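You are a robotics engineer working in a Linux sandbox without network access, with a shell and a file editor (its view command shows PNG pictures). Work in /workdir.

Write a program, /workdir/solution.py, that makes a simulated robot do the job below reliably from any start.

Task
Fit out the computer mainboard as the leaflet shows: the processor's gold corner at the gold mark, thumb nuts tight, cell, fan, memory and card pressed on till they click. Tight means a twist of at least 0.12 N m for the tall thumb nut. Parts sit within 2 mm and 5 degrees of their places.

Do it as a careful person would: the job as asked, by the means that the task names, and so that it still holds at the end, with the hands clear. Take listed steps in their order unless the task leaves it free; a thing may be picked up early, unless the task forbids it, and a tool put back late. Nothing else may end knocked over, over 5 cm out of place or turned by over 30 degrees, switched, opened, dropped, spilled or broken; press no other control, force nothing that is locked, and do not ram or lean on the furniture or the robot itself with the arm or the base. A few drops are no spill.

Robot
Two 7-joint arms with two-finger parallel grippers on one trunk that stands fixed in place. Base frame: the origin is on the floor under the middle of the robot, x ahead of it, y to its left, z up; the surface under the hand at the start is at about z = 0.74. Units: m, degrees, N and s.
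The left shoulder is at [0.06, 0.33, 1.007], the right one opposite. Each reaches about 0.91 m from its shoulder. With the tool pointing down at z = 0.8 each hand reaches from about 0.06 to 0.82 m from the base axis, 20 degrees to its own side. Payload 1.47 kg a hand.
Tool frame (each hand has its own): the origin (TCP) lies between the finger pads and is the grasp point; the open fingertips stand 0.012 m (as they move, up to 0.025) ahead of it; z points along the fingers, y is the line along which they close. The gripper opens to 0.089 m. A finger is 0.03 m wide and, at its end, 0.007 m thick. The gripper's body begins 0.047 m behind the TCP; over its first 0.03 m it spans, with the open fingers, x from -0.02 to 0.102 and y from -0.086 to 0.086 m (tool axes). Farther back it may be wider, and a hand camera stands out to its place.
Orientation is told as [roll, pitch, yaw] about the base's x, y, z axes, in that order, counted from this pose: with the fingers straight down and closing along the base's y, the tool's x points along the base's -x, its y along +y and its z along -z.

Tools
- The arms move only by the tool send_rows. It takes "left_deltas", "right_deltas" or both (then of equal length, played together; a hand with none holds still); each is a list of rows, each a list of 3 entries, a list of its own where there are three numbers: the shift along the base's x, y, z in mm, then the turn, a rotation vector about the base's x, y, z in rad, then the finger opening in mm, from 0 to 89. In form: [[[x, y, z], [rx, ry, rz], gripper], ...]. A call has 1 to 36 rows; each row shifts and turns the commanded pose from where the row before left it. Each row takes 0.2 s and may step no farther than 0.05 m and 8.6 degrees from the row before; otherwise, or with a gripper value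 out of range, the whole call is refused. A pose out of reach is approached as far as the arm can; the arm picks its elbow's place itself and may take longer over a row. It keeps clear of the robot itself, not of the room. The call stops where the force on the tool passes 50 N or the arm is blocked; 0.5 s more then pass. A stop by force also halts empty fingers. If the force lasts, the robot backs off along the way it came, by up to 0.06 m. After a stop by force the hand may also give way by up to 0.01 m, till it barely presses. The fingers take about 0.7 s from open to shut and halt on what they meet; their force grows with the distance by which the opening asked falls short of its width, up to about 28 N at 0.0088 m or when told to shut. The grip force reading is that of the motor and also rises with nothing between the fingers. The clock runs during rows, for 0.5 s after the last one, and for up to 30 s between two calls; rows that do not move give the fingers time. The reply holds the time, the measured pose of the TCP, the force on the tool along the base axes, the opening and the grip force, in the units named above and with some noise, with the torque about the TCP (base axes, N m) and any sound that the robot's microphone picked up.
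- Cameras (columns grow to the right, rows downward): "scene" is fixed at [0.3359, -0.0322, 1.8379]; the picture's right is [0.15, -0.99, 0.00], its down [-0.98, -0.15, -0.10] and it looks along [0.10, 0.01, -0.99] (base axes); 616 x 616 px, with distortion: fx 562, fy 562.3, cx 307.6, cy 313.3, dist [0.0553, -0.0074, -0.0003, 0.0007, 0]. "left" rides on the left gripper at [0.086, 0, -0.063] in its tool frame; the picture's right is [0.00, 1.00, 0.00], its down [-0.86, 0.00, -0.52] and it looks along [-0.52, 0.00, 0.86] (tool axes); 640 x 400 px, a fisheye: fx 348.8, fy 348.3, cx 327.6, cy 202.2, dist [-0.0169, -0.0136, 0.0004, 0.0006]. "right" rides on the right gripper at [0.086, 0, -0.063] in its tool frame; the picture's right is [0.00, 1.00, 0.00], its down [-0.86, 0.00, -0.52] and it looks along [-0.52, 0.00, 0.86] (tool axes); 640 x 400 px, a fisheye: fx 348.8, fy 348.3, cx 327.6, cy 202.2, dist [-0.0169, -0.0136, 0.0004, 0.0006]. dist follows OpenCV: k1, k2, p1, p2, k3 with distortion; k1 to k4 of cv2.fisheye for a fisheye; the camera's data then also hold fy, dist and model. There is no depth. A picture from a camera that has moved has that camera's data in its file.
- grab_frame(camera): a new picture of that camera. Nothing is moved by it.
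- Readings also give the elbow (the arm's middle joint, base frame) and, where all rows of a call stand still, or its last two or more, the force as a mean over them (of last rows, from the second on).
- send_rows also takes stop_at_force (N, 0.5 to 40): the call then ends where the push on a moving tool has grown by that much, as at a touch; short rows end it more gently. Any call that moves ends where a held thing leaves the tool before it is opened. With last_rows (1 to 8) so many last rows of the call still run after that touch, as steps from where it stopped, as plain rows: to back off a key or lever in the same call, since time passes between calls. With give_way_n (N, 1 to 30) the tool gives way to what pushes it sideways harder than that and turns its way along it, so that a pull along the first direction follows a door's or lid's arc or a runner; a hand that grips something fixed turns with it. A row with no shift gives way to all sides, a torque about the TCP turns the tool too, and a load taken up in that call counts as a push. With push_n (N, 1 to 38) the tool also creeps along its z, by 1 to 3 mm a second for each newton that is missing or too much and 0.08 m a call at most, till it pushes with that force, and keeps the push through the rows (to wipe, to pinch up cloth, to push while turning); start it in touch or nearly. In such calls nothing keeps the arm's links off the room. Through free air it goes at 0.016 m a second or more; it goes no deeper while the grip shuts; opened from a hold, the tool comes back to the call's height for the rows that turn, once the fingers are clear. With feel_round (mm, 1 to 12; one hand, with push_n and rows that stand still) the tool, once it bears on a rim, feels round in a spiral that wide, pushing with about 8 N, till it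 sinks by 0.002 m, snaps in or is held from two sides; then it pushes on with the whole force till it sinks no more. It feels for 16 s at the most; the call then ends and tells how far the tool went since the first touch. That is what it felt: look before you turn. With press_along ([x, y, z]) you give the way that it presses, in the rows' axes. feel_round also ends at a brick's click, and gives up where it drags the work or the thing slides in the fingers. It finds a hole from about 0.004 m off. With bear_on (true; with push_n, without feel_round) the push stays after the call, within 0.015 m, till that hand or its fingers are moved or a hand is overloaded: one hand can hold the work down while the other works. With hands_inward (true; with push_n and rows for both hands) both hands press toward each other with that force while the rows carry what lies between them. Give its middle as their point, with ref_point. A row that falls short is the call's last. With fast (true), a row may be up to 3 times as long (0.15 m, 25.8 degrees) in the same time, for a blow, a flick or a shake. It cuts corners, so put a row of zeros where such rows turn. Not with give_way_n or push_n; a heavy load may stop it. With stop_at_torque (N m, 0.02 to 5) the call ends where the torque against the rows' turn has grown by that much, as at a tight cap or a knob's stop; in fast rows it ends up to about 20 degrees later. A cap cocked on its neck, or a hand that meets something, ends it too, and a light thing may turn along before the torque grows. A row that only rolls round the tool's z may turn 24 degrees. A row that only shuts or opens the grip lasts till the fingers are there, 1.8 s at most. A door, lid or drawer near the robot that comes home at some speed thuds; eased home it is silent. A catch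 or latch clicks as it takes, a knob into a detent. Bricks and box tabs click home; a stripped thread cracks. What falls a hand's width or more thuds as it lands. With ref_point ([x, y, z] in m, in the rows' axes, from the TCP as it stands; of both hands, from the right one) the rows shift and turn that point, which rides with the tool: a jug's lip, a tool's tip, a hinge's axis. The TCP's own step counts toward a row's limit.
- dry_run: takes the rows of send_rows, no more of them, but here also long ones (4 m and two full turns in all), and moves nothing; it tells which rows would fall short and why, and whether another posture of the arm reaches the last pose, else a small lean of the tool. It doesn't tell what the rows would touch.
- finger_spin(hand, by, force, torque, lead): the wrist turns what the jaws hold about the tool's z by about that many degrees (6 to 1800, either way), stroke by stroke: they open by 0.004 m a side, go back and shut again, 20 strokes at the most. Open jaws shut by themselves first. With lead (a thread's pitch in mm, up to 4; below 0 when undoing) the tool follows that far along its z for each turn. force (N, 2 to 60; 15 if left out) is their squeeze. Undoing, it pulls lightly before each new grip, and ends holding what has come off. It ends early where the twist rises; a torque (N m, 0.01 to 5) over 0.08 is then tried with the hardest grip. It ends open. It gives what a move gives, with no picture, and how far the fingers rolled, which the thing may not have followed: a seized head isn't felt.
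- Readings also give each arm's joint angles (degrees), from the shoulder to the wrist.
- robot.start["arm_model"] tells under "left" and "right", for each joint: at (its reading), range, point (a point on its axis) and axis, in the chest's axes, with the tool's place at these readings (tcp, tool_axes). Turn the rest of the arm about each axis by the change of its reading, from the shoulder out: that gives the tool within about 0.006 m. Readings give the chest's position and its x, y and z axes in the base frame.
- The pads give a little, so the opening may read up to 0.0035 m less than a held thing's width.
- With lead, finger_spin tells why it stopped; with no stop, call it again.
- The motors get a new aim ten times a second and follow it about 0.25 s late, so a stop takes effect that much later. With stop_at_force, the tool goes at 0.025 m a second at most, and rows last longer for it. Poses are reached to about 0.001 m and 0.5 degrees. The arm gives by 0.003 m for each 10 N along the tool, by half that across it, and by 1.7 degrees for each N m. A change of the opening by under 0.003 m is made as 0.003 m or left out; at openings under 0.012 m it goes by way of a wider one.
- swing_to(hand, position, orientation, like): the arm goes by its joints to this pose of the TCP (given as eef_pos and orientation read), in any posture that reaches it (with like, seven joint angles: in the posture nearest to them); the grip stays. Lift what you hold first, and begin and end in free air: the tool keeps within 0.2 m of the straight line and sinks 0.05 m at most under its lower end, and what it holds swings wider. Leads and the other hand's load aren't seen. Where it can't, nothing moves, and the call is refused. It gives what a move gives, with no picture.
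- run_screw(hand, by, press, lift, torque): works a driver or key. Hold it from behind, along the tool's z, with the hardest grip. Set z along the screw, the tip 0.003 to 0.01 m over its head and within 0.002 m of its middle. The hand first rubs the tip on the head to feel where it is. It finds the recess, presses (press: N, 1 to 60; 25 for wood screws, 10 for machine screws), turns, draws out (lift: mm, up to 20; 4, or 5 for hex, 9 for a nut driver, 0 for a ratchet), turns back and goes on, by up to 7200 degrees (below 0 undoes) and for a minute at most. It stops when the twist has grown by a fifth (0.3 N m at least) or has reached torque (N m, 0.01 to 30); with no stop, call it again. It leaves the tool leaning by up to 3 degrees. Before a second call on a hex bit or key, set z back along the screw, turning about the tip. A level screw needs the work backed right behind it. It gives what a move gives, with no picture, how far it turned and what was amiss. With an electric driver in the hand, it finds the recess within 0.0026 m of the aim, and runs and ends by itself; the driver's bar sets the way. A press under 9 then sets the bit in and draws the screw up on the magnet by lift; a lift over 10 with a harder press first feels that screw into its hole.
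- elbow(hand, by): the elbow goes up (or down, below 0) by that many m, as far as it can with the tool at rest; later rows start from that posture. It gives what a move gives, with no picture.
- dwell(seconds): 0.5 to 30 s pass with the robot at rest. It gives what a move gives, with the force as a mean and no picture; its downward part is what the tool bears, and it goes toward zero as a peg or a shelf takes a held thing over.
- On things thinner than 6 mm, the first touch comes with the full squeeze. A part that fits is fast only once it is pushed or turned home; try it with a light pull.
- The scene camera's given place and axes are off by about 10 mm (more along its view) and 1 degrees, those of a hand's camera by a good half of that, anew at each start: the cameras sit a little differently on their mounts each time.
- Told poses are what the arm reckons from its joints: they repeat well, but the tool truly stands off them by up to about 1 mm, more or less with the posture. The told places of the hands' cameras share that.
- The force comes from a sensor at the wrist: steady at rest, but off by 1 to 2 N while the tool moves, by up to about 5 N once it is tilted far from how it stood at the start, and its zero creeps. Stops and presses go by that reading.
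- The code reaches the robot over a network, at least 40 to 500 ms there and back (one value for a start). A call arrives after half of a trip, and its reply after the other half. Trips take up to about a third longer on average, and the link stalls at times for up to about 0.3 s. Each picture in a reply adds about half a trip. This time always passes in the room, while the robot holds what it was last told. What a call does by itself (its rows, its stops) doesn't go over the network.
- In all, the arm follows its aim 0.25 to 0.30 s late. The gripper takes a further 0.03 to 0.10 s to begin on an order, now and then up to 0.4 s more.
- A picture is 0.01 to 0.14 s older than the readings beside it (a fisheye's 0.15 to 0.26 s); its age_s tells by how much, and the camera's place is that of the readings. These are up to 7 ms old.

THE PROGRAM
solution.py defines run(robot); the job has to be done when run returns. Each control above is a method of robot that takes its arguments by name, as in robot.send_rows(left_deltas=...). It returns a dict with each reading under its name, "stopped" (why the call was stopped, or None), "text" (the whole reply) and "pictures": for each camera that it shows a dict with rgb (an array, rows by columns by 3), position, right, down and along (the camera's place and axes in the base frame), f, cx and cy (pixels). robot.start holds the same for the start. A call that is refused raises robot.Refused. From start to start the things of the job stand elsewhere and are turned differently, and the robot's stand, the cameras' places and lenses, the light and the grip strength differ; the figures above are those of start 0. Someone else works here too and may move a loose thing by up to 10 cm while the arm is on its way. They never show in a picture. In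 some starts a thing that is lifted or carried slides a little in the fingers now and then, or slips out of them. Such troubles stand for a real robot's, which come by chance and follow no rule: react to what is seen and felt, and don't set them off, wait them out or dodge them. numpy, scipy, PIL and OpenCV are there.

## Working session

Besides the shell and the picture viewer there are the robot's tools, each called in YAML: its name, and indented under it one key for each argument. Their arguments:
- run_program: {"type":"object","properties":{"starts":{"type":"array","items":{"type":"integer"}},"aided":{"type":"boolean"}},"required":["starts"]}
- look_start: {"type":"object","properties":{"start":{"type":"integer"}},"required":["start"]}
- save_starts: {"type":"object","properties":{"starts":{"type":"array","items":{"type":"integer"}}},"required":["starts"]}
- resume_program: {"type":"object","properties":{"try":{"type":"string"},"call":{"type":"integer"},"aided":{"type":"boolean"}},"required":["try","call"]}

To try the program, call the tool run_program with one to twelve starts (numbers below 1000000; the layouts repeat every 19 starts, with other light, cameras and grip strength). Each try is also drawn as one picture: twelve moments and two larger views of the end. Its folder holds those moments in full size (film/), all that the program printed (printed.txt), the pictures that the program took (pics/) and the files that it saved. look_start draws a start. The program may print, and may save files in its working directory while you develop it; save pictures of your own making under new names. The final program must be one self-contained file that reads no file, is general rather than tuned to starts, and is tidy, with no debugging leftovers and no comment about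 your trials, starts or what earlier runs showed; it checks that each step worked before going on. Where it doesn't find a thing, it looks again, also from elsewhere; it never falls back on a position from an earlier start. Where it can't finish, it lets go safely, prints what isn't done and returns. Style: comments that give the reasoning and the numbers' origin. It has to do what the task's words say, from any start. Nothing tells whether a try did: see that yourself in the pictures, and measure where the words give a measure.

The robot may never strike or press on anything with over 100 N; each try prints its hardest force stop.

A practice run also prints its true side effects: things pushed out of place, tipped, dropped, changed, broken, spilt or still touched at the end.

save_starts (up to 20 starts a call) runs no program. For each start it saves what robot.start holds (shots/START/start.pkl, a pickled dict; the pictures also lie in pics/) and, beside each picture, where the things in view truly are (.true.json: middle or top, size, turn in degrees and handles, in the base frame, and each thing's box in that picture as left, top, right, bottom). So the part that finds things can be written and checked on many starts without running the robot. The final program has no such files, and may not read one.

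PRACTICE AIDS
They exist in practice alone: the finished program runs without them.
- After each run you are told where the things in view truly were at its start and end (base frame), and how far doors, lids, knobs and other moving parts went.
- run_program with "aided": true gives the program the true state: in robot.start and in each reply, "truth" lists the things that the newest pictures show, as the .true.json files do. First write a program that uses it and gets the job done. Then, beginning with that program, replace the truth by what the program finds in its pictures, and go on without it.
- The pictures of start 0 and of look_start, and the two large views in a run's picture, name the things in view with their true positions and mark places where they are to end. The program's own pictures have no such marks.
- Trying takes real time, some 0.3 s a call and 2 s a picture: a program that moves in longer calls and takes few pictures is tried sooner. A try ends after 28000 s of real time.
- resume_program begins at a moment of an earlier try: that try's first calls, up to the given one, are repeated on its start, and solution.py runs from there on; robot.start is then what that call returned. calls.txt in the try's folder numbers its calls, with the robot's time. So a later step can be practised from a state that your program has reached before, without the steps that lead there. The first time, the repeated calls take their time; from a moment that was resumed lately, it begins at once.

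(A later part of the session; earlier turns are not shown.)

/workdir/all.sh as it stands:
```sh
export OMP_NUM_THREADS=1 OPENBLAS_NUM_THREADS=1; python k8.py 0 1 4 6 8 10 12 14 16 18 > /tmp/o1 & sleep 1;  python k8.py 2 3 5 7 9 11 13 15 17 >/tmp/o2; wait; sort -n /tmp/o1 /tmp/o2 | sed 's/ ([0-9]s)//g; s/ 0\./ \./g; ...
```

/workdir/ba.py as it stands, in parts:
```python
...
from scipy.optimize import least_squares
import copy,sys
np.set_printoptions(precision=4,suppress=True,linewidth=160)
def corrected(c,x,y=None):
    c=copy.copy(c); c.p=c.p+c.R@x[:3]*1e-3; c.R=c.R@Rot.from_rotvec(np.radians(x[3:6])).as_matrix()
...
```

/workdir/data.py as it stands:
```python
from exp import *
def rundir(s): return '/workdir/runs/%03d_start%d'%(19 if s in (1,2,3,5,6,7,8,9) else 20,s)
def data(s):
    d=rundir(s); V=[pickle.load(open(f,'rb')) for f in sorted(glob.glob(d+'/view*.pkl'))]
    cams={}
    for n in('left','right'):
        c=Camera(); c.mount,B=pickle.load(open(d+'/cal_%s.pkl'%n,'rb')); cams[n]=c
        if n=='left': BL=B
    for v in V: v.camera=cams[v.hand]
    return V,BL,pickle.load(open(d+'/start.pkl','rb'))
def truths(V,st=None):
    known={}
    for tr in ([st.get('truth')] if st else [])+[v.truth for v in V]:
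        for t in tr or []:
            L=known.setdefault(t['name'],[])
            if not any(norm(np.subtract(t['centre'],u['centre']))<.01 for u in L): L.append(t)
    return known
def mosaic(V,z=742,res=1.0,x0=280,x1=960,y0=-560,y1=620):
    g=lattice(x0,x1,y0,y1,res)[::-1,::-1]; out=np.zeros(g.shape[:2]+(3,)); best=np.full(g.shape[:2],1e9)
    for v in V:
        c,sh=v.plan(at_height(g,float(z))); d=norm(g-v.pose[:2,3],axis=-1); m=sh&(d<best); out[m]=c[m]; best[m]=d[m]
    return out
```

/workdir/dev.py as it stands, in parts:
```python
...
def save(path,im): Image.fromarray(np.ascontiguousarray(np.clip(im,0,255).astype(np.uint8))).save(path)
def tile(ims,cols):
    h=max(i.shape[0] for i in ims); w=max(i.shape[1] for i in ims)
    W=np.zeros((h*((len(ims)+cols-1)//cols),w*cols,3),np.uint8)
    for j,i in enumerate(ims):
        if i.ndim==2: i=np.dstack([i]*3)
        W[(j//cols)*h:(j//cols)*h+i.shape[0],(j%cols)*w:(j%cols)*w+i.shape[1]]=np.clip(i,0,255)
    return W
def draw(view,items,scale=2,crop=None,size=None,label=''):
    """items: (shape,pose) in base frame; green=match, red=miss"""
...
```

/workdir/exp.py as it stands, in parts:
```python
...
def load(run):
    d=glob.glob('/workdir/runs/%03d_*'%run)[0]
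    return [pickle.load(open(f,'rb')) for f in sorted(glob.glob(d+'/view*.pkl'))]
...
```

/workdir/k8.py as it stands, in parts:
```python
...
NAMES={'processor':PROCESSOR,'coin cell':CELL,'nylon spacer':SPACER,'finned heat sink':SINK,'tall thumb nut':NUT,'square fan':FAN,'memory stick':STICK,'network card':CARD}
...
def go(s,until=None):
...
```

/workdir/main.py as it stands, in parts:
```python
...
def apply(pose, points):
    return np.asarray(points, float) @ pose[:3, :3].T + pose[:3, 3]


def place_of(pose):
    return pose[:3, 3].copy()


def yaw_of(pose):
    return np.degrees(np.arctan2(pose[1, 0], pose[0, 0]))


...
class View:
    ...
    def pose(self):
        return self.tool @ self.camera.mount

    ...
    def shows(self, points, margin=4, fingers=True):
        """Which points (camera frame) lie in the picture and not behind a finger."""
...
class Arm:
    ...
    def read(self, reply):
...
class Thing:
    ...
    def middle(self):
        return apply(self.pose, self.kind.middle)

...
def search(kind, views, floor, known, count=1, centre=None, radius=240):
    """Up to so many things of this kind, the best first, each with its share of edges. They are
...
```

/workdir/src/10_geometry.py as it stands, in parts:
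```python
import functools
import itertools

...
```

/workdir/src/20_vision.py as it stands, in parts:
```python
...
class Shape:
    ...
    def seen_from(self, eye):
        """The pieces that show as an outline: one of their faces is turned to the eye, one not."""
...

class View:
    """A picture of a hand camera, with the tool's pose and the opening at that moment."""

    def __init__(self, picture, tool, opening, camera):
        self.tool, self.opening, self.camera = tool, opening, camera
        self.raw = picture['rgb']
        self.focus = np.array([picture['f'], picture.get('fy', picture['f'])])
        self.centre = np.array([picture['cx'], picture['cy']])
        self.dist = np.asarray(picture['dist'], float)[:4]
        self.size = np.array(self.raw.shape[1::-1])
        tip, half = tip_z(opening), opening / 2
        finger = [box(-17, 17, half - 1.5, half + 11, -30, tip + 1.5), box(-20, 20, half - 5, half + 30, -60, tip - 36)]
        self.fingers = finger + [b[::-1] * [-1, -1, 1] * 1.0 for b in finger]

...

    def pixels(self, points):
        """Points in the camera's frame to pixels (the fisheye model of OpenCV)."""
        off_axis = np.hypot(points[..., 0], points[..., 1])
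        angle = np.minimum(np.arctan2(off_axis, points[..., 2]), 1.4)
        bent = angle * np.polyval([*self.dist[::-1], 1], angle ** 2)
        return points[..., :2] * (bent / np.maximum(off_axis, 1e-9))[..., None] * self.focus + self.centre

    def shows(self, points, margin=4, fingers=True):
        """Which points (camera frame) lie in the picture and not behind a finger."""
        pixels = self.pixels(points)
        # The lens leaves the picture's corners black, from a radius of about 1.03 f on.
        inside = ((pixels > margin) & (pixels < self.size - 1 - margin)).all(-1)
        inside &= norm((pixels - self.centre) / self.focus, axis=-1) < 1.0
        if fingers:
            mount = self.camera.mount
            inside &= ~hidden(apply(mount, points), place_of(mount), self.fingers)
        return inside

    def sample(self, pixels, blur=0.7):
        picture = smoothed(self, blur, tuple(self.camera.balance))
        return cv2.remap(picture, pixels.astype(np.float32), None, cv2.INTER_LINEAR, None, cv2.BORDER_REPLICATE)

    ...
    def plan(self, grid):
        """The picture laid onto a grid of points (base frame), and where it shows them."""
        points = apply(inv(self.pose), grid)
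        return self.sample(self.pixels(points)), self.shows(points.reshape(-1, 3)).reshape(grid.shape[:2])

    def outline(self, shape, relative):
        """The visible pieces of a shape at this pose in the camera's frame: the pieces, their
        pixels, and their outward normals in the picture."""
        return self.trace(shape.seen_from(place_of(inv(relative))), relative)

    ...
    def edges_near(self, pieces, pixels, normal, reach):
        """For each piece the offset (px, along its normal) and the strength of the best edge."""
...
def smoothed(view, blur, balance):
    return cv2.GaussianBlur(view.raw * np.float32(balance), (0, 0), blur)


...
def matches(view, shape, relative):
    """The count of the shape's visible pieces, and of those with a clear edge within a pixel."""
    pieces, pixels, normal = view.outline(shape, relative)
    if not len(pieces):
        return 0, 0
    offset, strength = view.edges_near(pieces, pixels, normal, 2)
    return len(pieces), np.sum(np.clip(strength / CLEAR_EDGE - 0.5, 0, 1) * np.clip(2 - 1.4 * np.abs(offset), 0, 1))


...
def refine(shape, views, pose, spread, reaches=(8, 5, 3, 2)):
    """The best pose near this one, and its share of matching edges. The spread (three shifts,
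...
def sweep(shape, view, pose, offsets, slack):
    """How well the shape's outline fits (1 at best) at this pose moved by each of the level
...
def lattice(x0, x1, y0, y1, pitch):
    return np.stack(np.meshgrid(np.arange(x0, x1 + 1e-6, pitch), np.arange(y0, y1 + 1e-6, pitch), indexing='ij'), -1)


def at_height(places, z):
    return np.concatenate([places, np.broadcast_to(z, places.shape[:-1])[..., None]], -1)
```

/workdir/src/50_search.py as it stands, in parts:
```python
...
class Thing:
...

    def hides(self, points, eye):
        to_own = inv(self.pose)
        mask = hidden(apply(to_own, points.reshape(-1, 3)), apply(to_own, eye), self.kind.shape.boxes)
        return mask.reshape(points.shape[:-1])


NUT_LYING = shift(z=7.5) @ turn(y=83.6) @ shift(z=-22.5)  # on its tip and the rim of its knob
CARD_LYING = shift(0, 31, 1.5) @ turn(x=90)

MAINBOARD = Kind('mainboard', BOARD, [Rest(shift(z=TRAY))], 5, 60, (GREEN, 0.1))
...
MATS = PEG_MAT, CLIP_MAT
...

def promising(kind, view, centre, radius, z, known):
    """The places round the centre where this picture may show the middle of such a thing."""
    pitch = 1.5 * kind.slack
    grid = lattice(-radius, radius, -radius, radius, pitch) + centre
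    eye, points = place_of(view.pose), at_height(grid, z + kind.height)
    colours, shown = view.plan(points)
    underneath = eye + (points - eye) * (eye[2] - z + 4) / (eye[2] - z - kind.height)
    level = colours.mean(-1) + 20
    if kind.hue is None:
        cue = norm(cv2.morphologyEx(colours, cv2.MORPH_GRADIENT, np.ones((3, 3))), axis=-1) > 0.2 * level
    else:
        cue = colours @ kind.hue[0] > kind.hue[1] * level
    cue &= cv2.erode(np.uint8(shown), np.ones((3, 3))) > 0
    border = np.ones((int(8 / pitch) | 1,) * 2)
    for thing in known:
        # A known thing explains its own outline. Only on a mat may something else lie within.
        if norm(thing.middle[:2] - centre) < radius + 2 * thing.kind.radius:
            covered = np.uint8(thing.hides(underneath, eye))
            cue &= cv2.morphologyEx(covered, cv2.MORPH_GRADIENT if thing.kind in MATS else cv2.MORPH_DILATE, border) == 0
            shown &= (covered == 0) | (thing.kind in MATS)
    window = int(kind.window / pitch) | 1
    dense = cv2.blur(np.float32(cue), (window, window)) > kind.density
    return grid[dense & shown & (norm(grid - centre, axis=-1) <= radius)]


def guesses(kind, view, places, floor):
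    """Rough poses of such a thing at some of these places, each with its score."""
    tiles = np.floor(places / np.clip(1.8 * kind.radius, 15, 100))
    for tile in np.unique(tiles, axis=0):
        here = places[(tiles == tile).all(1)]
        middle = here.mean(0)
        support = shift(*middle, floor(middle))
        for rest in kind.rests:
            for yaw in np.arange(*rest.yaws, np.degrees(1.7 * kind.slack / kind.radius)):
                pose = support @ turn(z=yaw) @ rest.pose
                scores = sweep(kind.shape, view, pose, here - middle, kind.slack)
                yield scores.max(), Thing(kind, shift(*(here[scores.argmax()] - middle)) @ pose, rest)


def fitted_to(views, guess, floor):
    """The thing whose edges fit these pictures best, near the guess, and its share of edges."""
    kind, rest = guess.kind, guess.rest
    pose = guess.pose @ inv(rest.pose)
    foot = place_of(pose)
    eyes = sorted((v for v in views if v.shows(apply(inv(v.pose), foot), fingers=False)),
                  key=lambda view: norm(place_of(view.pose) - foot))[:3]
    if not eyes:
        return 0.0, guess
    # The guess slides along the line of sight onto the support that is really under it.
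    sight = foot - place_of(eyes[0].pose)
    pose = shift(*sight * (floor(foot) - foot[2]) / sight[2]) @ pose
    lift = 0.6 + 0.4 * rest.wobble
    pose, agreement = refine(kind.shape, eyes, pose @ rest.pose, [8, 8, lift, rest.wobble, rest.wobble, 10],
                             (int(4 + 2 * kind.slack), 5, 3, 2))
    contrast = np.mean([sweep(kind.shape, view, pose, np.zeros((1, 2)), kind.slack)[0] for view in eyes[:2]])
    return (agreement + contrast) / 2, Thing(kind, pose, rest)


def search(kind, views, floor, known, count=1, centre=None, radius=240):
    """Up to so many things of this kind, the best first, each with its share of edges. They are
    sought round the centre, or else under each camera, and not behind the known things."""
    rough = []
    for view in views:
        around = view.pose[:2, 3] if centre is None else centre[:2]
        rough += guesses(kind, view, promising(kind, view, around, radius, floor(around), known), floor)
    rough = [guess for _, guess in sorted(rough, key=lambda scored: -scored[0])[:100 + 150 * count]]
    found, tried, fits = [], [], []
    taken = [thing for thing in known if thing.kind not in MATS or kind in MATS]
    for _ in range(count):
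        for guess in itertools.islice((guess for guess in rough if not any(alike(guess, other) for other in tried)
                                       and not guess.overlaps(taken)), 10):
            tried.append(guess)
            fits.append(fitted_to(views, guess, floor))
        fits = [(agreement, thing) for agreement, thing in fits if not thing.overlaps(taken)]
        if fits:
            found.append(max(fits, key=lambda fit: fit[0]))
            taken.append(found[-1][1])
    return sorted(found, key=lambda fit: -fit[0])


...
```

```bash
cd /workdir; cat > k11.py <<'E'
from k8 import *
for s in range(19):
    V,B,st=data(s); K=truths(V[:18]); A=dict((n,p) for n,p in pickle.load(open('/tmp/known%d.pkl'%s,'rb')))
    m=A['peg mat']; c=A['clip mat']; o=[]
    for n in K:
        if n in NAMES: 
            mm=m if n in('processor','coin cell','nylon spacer','tall thumb nut') else c
            o.append(n.split()[-1][:4]+' '+' '.join('%.0f'%norm(np.multiply(u['centre'],1000)[:2]-mm[:2,3]) for u in K[n]))
    print(s,m[:2,3].round(),'%.0f'%yaw_of(m),c[:2,3].round(),'; '.join(sorted(o)))
E
python k11.py
```

```text
0 [628. 260.] -90 [ 687. -263.] card 73; cell 74; fan 294; nut 178 60 36 150; proc 87; sink 182; spac 96 69 258 298; stic 74 32
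1 [628. 210.] -90 [ 691. -268.] card 179; cell 75; fan 205; nut 82 82 124 184; proc 88; sink 264; spac 241 198 146 161; stic 74 32
2 [679. 261.] -90 [ 737. -208.] card 137; cell 75; fan 256; nut 100 47 181 113; proc 89; sink 265; spac 146 86 186 287; stic 74 32
3 [627. 259.] -89 [ 654. -261.] card 110; cell 74; fan 254; nut 174 167 147 130; proc 86; sink 266; spac 254 150 193 199; stic 74 32
4 [563. 301.] -65 [ 671. -232.] card 72; cell 74; fan 281; nut 207 240 120 115; proc 87; sink 171; spac 359 102 86 218; stic 77 35
5 [628. 360.] -90 [ 658. -136.] card 116; cell 74; fan 187; nut 194 121 65 202; proc 87; sink 295; spac 176 101 137 252; stic 74 32
6 [627. 361.] -89 [ 647. -153.] card 63; cell 73; fan 180; nut 183 116 49 106; proc 87; sink 203; spac 242 228 142 307; stic 74 32
7 [679. 260.] -89 [ 734. -236.] card 57; cell 75; fan 326; nut 157 104 78 140; proc 88; sink 204; spac 221 74 174 371; stic 81 39
8 [630. 331.] -101 [ 658. -208.] card 94; cell 75; fan 158; nut 121 42 25 103; proc 87; sink 332; spac 274 65 184 243; stic 74 32
9 [583. 357.] -84 [ 681. -133.] card 114; cell 74; fan 217; nut 204 199 72 151; proc 86; sink 391; spac 136 149 23 92; stic 67 26
10 [573. 308.] -85 [ 733. -180.] card 87; cell 75; fan 283; nut 249 91 117 138; proc 87; sink 170; spac 98 124 163 204; stic 75 33
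11 [628. 260.] -90 [ 637. -225.] card 86; cell 74; fan 199; nut 161 72 181 194; proc 87; sink 246; spac 222 245 115 232; stic 75 32
12 [614. 289.] -95 [ 647. -234.] card 126; cell 74; fan 304; nut 146 157 108 233; proc 87; sink 183; spac 78 178 103 239; stic 75 33
13 [553. 256.] -94 [ 667. -248.] card 109; cell 74; fan 213; nut 233 42 103 91; proc 88; sink 387; spac 238 170 300 152; stic 73 31
14 [628. 360.] -90 [ 662. -123.] card 51; cell 74; fan 262; nut 62 178 54 134; proc 88; sink 178; spac 158 179 164 216; stic 76 33
15 [611. 204.] -91 [ 680. -354.] card 80; cell 75; fan 325; nut 67 248 111 153; proc 88; sink 305; spac 189 239 198 189; stic 98 56
16 [533. 285.] -97 [ 664. -264.] card 63; cell 74; fan 217; nut 195 114 248 171; proc 89; sink 226; spac 316 85 410 48; stic 73 31
17 [628. 309.] -89 [ 672. -177.] card 71; cell 75; fan 270; nut 217 116 103 110; proc 87; sink 266; spac 180 239 251 56; stic 75 33
18 [628. 310.] -90 [ 683. -180.] card 177; cell 74; fan 285; nut 165 105 72 55; proc 88; sink 222; spac 183 183 243 141; stic 74 32
```

```bash
cd /workdir; cat > k12.py <<'E'
from k8 import *
import k8
k8.QUICK='1'
ims=[]
for s in map(int,sys.argv[2:]):
    V,S,things,mats,floor,K=go(s,'nut'); name=[n for n in NAMES if n.endswith(sys.argv[1])][0]; kind=NAMES[name]
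    def near(t): return min((v for v in S if v.shows(apply(inv(v.pose),t.middle[None]))[0]),key=lambda v:norm(place_of(v.pose)-t.middle),default=S[0])
    F=search(kind,S,floor,things+mats,5)
    ims+=[draw(near(t),[(kind.shape,t.pose)],crop=30,size=170,label='%d %.2f %s'%(s,a,t.pose[:2,3].round())) for a,t in F if min(norm(np.multiply(u['centre'],1000)[:2]-t.middle[:2]) for u in K[name])>8]
save('v/a.png',tile(ims,8))
E
export OMP_NUM_THREADS=1; time python k12.py nut 0 4 5 8 9 10 13 14 15
```

```text
real	1m11.727s
user	1m11.559s
sys	0m0.144s
```

View /workdir/v/a.png

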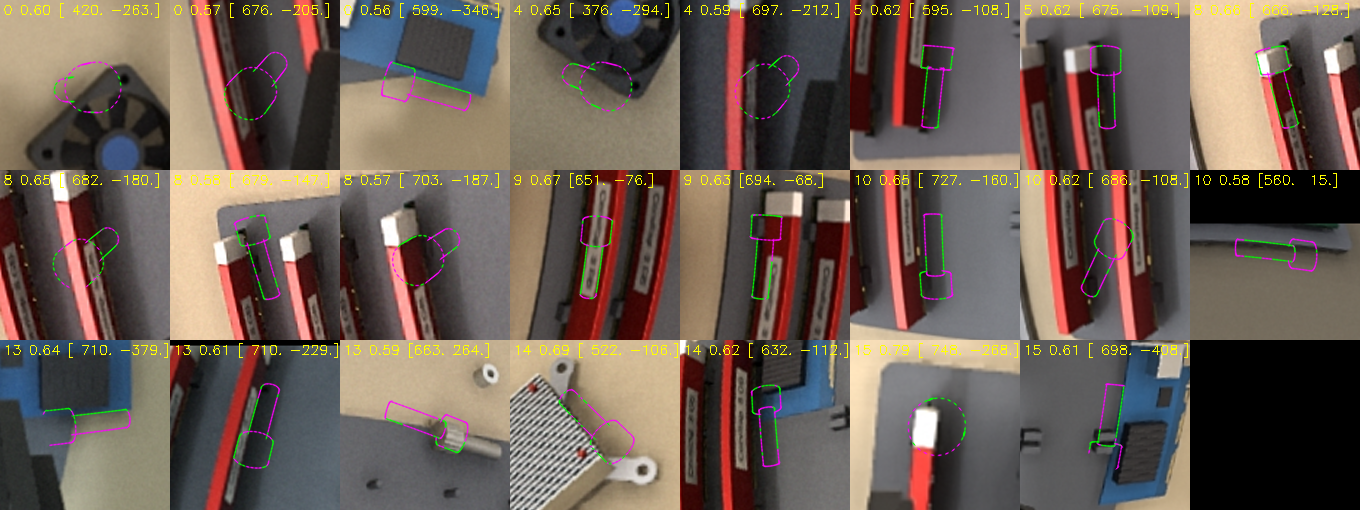

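```bash
cd /workdir; python - <<'E'
p='src/10_geometry.py'; s=open(p).read()
s=s.replace("import functools\n","import copy\nimport functools\n")
open(p,'w').write(s)
p='src/20_vision.py'; s=open(p).read()
s=s.replace("""        self.raw = picture['rgb']
""","""        self.raw, self.original = picture['rgb'], self
        self.blank = np.zeros(self.raw.shape[:2], np.uint8)
""")
s=s.replace("""    def pixels(self, points):""","""    def without(self, things, margin=2.5):
        \"\"\"The same view with these things blanked out, lest their edges be taken for another's.\"\"\"
        view = copy.copy(self)
        view.blank = self.blank.copy()
        for solid in (solid for thing in things for solid in thing.solids):
            hull = self.pixels(apply(inv(self.pose), solid[0] + (CUBE * (solid[4] + margin)) @ solid[1:4]))
            cv2.fillConvexPoly(view.blank, cv2.convexHull(np.int32(hull)), 1)
        return view

    def pixels(self, points):""")
s=s.replace('''lie in the picture and not behind a finger."""''','''lie in the picture, not blanked out nor behind a finger."""''')
s=s.replace("""        if fingers:
            mount""","""        inside[inside] = self.blank[tuple(np.int32(pixels[inside]).T[::-1])] == 0
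        if fingers:
            mount""")
s=s.replace("smoothed(self, blur,","smoothed(self.original, blur,")
s=s.replace("""class View:""","""# Points all over a cube, for the lens bends a box's edges.
CUBE = np.array(list(itertools.product(np.linspace(-1, 1, 5), repeat=3)))


class View:""")
s=s.replace("""    \"\"\"The count of the shape's visible pieces, and of those with a clear edge within a pixel.\"\"\"
    pieces, pixels, normal = view.outline(shape, relative)
    if not len(pieces):
        return 0, 0
    offset, strength = view.edges_near(pieces, pixels, normal, 2)
    return len(pieces), np.sum(""","""    \"\"\"The count of the shape's visible pieces, and of those with a clear edge within a pixel.\"\"\"
    pieces, pixels, normal = view.outline(shape, relative)
    if not len(pieces):
        return 0, 0
    offset, strength = view.edges_near(pieces, pixels, normal, 2)
    return len(pieces), np.sum(""")
open(p,'w').write(s)
p='src/50_search.py'; s=open(p).read()
a=s.index("def promising"); b=s.index("def guesses")
s=s[:a]+'''def promising(kind, view, centre, radius, z):
    """The places round the centre where this picture may show the middle of such a thing."""
    pitch = 1.5 * kind.slack
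    grid = lattice(-radius, radius, -radius, radius, pitch) + centre
    colours, shown = view.plan(at_height(grid, z + kind.height))
    level = colours.mean(-1) + 20
    if kind.hue is None:
        cue = norm(cv2.morphologyEx(colours, cv2.MORPH_GRADIENT, np.ones((3, 3))), axis=-1) > 0.2 * level
    else:
        cue = colours @ kind.hue[0] > kind.hue[1] * level
    cue &= cv2.erode(np.uint8(shown), np.ones((3, 3))) > 0
    window = int(kind.window / pitch) | 1
    dense = cv2.blur(np.float32(cue), (window, window)) > kind.density
    return grid[dense & shown & (norm(grid - centre, axis=-1) <= radius)]


'''+s[b:]
s=s.replace("""    rough = []
    for view in views:""","""    taken = [thing for thing in known if thing.kind not in MATS or kind in MATS]
    views = [view.without(taken) for view in views]
    rough = []
    for view in views:""")
s=s.replace("floor(around), known)","floor(around))")
s=s.replace("""    taken = [thing for thing in known if thing.kind not in MATS or kind in MATS]
    for _ in""","""    for _ in""")
s=s.replace("""    contrast = np.mean([sweep(kind.shape, view, pose, np.zeros((1, 2)), kind.slack)[0] for view in eyes[:2]])
    return (agreement + contrast) / 2, Thing(kind, pose, rest)
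""","""    # A few edges match anywhere, so at least two thirds of one whole outline are asked for.
    counts = np.sum([matches(view, kind.shape, inv(view.pose) @ pose) for view in eyes], 0)
    whole = len(kind.shape.seen_from(apply(inv(pose), place_of(eyes[0].pose))))
    return counts[1] / max(counts[0], 0.67 * whole), Thing(kind, pose, rest)
""")
s=s.replace("pose, agreement = refine(kind.shape, eyes,","pose, _ = refine(kind.shape, eyes,").replace("""[8, 8, lift, rest.wobble, rest.wobble, 10],
                             (int""","""[8, 8, lift, rest.wobble, rest.wobble, 10],
                     (int""")
a=s.index("\n    def hides"); b=s.index("\n\nNUT_LYING")
s=s[:a]+s[b:]
open(p,'w').write(s)
p='data.py'; s=open(p).read()
s=s.replace("for v in V: v.camera=cams[v.hand]","for v in V: v.camera=cams[v.hand]; v.original=v; v.blank=np.zeros((400,640),np.uint8)")
open(p,'w').write(s)
E
time bash all.sh
```

```text
Traceback (most recent call last):
  File "/workdir/k8.py", line 38, in <module>
    for s in map(int,sys.argv[1:]): go(s)
                                    ~~^^^
  File "/workdir/k8.py", line 27, in go
    t0=time.time(); F=search(kind,S,floor,things+mats,n+1,*((place_of(B)+[190,0,0],200) if kind is LEAFLET else ())); name=[k for k in NAMES if NAMES[k] is kind]
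                      ~~~~~~^^^^^^^^^^^^^^^^^^^^^^^^^^^^^^^^^^^^^^^^^^^^^^^^^^^^^^^^^^^^^^^^^^^^^^^^^^^^^^^^^^^^^^^^
  File "/workdir/main.py", line 880, in search
    fits.append(fitted_to(views, guess, floor))
                ~~~~~~~~~^^^^^^^^^^^^^^^^^^^^^
  File "/workdir/main.py", line 849, in fitted_to
    eyes = sorted((v for v in views if v.shows(apply(inv(v.pose), foot), fingers=False)),
           ~~~~~~^^^^^^^^^^^^^^^^^^^^^^^^^^^^^^^^^^^^^^^^^^^^^^^^^^^^^^^^^^^^^^^^^^^^^^^^
  File "/workdir/main.py", line 849, in <genexpr>
    eyes = sorted((v for v in views if v.shows(apply(inv(v.pose), foot), fingers=False)),
                                       ~~~~~~~^^^^^^^^^^^^^^^^^^^^^^^^^^^^^^^^^^^^^^^^^
  File "/workdir/main.py", line 247, in shows
    inside[inside] = self.blank[tuple(np.int32(pixels[inside]).T[::-1])] == 0
    ~~~~~~^^^^^^^^
TypeError: 'numpy.bool' object does not support item assignment
Traceback (most recent call last):
  File "/workdir/k8.py", line 38, in <module>
    for s in map(int,sys.argv[1:]): go(s)
                                    ~~^^^
  File "/workdir/k8.py", line 27, in go
    t0=time.time(); F=search(kind,S,floor,things+mats,n+1,*((place_of(B)+[190,0,0],200) if kind is LEAFLET else ())); name=[k for k in NAMES if NAMES[k] is kind]
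                      ~~~~~~^^^^^^^^^^^^^^^^^^^^^^^^^^^^^^^^^^^^^^^^^^^^^^^^^^^^^^^^^^^^^^^^^^^^^^^^^^^^^^^^^^^^^^^^
  File "/workdir/main.py", line 880, in search
    fits.append(fitted_to(views, guess, floor))
                ~~~~~~~~~^^^^^^^^^^^^^^^^^^^^^
  File "/workdir/main.py", line 849, in fitted_to
    eyes = sorted((v for v in views if v.shows(apply(inv(v.pose), foot), fingers=False)),
           ~~~~~~^^^^^^^^^^^^^^^^^^^^^^^^^^^^^^^^^^^^^^^^^^^^^^^^^^^^^^^^^^^^^^^^^^^^^^^^
  File "/workdir/main.py", line 849, in <genexpr>
    eyes = sorted((v for v in views if v.shows(apply(inv(v.pose), foot), fingers=False)),
                                       ~~~~~~~^^^^^^^^^^^^^^^^^^^^^^^^^^^^^^^^^^^^^^^^^
  File "/workdir/main.py", line 247, in shows
    inside[inside] = self.blank[tuple(np.int32(pixels[inside]).T[::-1])] == 0
    ~~~~~~^^^^^^^^
TypeError: 'numpy.bool' object does not support item assignment

real	0m1.888s
user	0m1.719s
sys	0m0.121s
```

```bash
cd /workdir; python - <<'E'
p='src/20_vision.py'; s=open(p).read()
s=s.replace("""        inside[inside] = self.blank[tuple(np.int32(pixels[inside]).T[::-1])] == 0
""","""        inside &= self.blank[tuple(np.int32(np.clip(pixels, 0, self.size - 1)).T[::-1])] == 0
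""")
open(p,'w').write(s)
E
time bash all.sh
```

```text
0 leafl .81 | .12; peg m .77 | .15; clip  .75 | .03; memor .61/0 .58/5 | .14/40; card .74/1 | .12/256; fan 1.00/2; heat  .68/1 | .11/448; proce .76/1 | .36/6; thumb .63/1 .55/1 .53/3 .50/1 | .48/410; cell 1.00/0 | .45/72; space .89/0 .87/0 .76/0 .49/460 | .37/425
1 leafl .59 [801.  57.] -1; peg m .72 | .24; clip  .94 | .06; memor .69/3 .66/1 | .26/6; card .64/1 | .14/29; fan .94/1; heat  .80/0 | .16/404; proce .76/0 | .41/7; thumb .68/0 .62/1 .61/1 .53/282 | .48/1; cell 1.00/0 | .45/110; space .90/0 .89/0 .85/1 .72/1 | .42/412
2 leafl .72 [847.  -0.] 1; peg m .44 | .17; clip  .43 | .12; memor .60/1 .36/36 | .24/17; card .86/1 | .11/149; fan .98/1; heat  .61/1 | .13/485; proce .81/2; thumb .60/343 .56/2 .55/3 .51/1 | .49/2; cell .67/1 | .43/109; space .91/1 .72/2 .68/1 .63/2 | .60/360
3 leafl .67 | .07; peg m .53 | .19; clip  .68 | .11; memor .59/0 .57/3 | .08/58; card .77/0 | .16/40; fan .71/3; heat  .62/1 | .10/319; proce .56/1 | .41/1; thumb .59/2 .59/1 .59/0 .56/2 | .55/416; cell .71/0 | .46/1; space .75/1 .73/1 .66/1 .60/1 | .49/479
4 leafl .53 | .15; peg m .52 | .24; clip  .64 | .06; memor .61/1 .55/1 | .15/44; card .76/2 | .12/63; fan 1.00/0; heat  .72/1 | .12/501; proce .53/2 | .52/1; thumb .63/2 .53/3 .52/1 .50/5 | .38/572; cell .66/0 | .52/628; space .77/1 .66/1 .66/0 .60/1 | .54/273
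5 leafl .65 | .04; peg m .74 | .17; clip  .66 | .04; memor .79/1 .70/0 | .24/20; card .66/1 | .09/234; fan .88/1; heat  .76/0 | .13/475; proce .79/1; thumb .71/0 .57/1 .53/0 .50/1 | .48/327; cell .99/1 | .52/523; space .92/1 .92/0 .91/1 .82/1 | .49/477
6 leafl .65 | .02; peg m .56 | .23; clip  .59 | .04; memor .66/0 .53/1 | .23/20; card .61/1 | .17/44; fan .90/1; heat  .62/1 | .15/484; proce .62/1 | .13/26; thumb .67/1 .63/1 .61/1 .53/3 | .48/541; cell .78/2 | .52/539; space .74/1 .74/2 .73/1 .72/1 | .59/287
7 leafl .62 | .01; peg m .49 | .23; clip  .68 | .11; memor .65/2 .43/2 | .13/47; card .80/1 | .11/22; fan .90/1; heat  .53/2 | .13/485; proce .66/1 | .33/6; thumb .62/2 .56/1 .53/2 .52/2 | .45/353; cell .68/0 | .43/529; space .71/1 .59/3 .55/2 .54/338 | .50/370
8 leafl .64 [789.  89.] 1; peg m .69 | .18; clip  .62 | .06; memor .64/3 .24/64 | .23/16; card .25/1 | .11/32; fan .77/1; heat  .73/2 | .15/540; proce .76/1; thumb .59/1 .52/442 .50/3 .49/2 | .42/420; cell .90/0 | .57/561; space .92/0 .90/0 .89/0 .88/0 | .61/389
9 leafl .66 | .07; peg m .51 | .15; clip  .52 | .30; memor .63/4 .60/13 | .43/12; card .59/6 | .08/19; fan .63/6; heat  .56/1 | .11/295; proce .63/1 | .11/8; thumb .72/1 .63/1 .62/2 .59/404 | .56/1; cell .76/1 | .48/463; space .84/1 .73/0 .72/1 .65/1 | .44/426
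10 leafl .64 [844. -13.] -1; peg m .62 | .23; clip  .82 [ 733. -180.] 90; memor .75/1 .63/2 | .25/20; card .81/2 | .09/41; fan .99/1 | .30/711; heat  .71/0 | .18/55; proce .76/1; thumb .71/1 .59/1 .53/1 .46/449 | .44/404; cell .97/1 | .52/399; space .93/0 .90/1 .89/1 .87/0 | .52/458
11 leafl .75 | .05; peg m .63 | .20; clip  .85 | .11; memor .77/1 .67/1 | .17/19; card .81/0 | .12/36; fan .97/0; heat  .80/1 | .11/523; proce .71/0 | .29/5; thumb .78/0 .71/1 .66/1 .65/1 | .47/391; cell .96/0 | .50/2; space .91/0 .88/1 .87/0 .83/1 | .51/351
12 leafl .60 [802.  14.] -1; peg m .70 | .18; clip  .78 | .03; memor .73/1 .65/2 | .12/54; card .74/1 | .14/320; fan .97/2; heat  .74/0 | .11/443; proce .72/1 | .12/30; thumb .63/1 .63/2 .59/2 .50/1 | .40/181; cell .95/0 | .45/32; space .94/0 .91/0 .90/1 .88/1 | .41/443
13 leafl .91 [795.  -6.] 2; peg m .63 | .29; clip  .81 | .17; memor .69/1 .44/4 | .13/37; card .84/2 | .13/283; fan 1.00/1; heat  .81/0 | .20/356; proce .65/0 | .13/30; thumb .65/2 .63/1 .59/2 .58/1 | .49/207; cell .68/1 | .62/540; space .93/1 .81/1 .78/2 .73/1 | .57/373
14 leafl .65 | .04; peg m .67 | .21; clip  .71 | .04; memor .73/1 .69/13 | .20/33; card .63/1 | .06/310; fan .91/1; heat  .77/0 | .12/432; proce .83/0 | .11/28; thumb .73/0 .70/1 .60/1 .58/370 | .56/1 (10s); cell .98/0 | .70/499; space .95/0 .95/0 .94/1 .93/1 | .43/378
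15 leafl .43 [799. -55.] -1; peg m .74 | .19; clip  .52 | .08; memor .57/1 .53/13; card .65/1 | .09/374; fan .63/1; heat  .82/1 | .11/395; proce .67/1 | .11/24; thumb .61/2 .56/1 .54/2 .54/5 | .51/440; cell .94/0 | .67/330; space .82/1 .78/1 .68/2 .62/1 | .45/287
16 leafl .70 [799.  25.] 1; peg m .57 | .23; clip  .85 | .10; memor .57/5 .54/2 | .14/24; card .71/3 | .06/283; fan .94/0; heat  .63/1 | .12/438; proce .56/1 | .07/26; thumb .56/2 .56/1 .55/3 .45/7 | .41/421; cell .65/1 | .42/477; space .86/1 .71/1 .65/4 .65/298 | .53/1
17 leafl .60 | .11; peg m .37 | .23; clip  .64 | .13; memor .72/1 .59/2 | .30/21; card .59/1 | .13/215; fan .83/1; heat  .57/1 | .12/476; proce .50/1 | .14/27; thumb .68/5 .55/3 .50/2 .47/365 | .39/476; cell .58/7 | .53/2; space .63/1 .58/2 .57/1 .54/486 | .49/1
18 leafl .80 | .11; peg m .64 | .19; clip  .85 | .07; memor .72/1 .69/0 | .26/37; card .74/1 | .11/61; fan 1.00/2; heat  .69/1 | .14/517; proce .76/0 | .12/30; thumb .87/0 .77/1 .60/0 .57/2 | .54/418; cell 1.00/0 | .53/525; space .96/0 .96/0 .94/0 .92/0 | .60/458
real	3m24.372s
user	6m27.435s
sys	0m1.063s
```

```bash
cd /workdir; cat > k13.py <<'E'
from k8 import *
ims=[]
for s in map(int,sys.argv[1:]):
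    V,S,things,mats=go(s)
    K=truths(V[:18])
    print([ (np.multiply(u['centre'],1000).round(),round(u['yaw'])) for u in K['memory stick']],[ps(t.pose) for t in things if t.kind in(STICK,CARD)])
    for v in S[-3:-1]: ims.append(draw(v,[(t.kind.shape,t.pose) for t in things if t.kind in (STICK,CARD)],crop=20,size=450,label=str(s)))
save('v/a.png',tile(ims,4))
E
export OMP_NUM_THREADS=1; time python k13.py 2 8 14 15 | cut -c1-400 | grep -v leafl
```

```text
[(array([ 739., -134.,  761.]), -92), (array([ 738., -176.,  761.]), -92)] ['[ 739.7 -131.6  744.9] yaw -92.0 tilt 4.1', '[ 702.2 -173.3  745.1] yaw 87.6 tilt 2.1', '[ 721.9 -311.7  745.2] yaw 19.9 tilt 91.3']
[(array([ 650., -134.,  761.]), -84), (array([ 654., -176.,  761.]), -84)] ['[ 649.9 -136.8  744.6] yaw -83.4 tilt 0.4', '[ 590.8 -184.2  745.9] yaw 96.9 tilt 2.0', '[ 635.1 -268.1  746.1] yaw 12.9 tilt 89.3']
[(array([653., -48., 761.]), -82), (array([658., -90., 761.]), -82)] ['[657.9 -90.2 744.8] yaw -81.9 tilt 3.2', '[640.  -51.  745.4] yaw 97.7 tilt 1.6', '[ 706.8 -145.3  744.4] yaw -175.6 tilt 90.5']
[(array([ 689., -257.,  761.]), -96), (array([ 685., -299.,  761.]), -96)] ['[ 686.5 -299.9  744.3] yaw -95.4 tilt 1.8', '[ 702.3 -253.8  740.3] yaw 84.2 tilt 6.6', '[ 661.2 -463.   741.5] yaw 174.7 tilt 84.2']
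real	1m26.974s
user	1m26.394s
sys	0m0.244s
```

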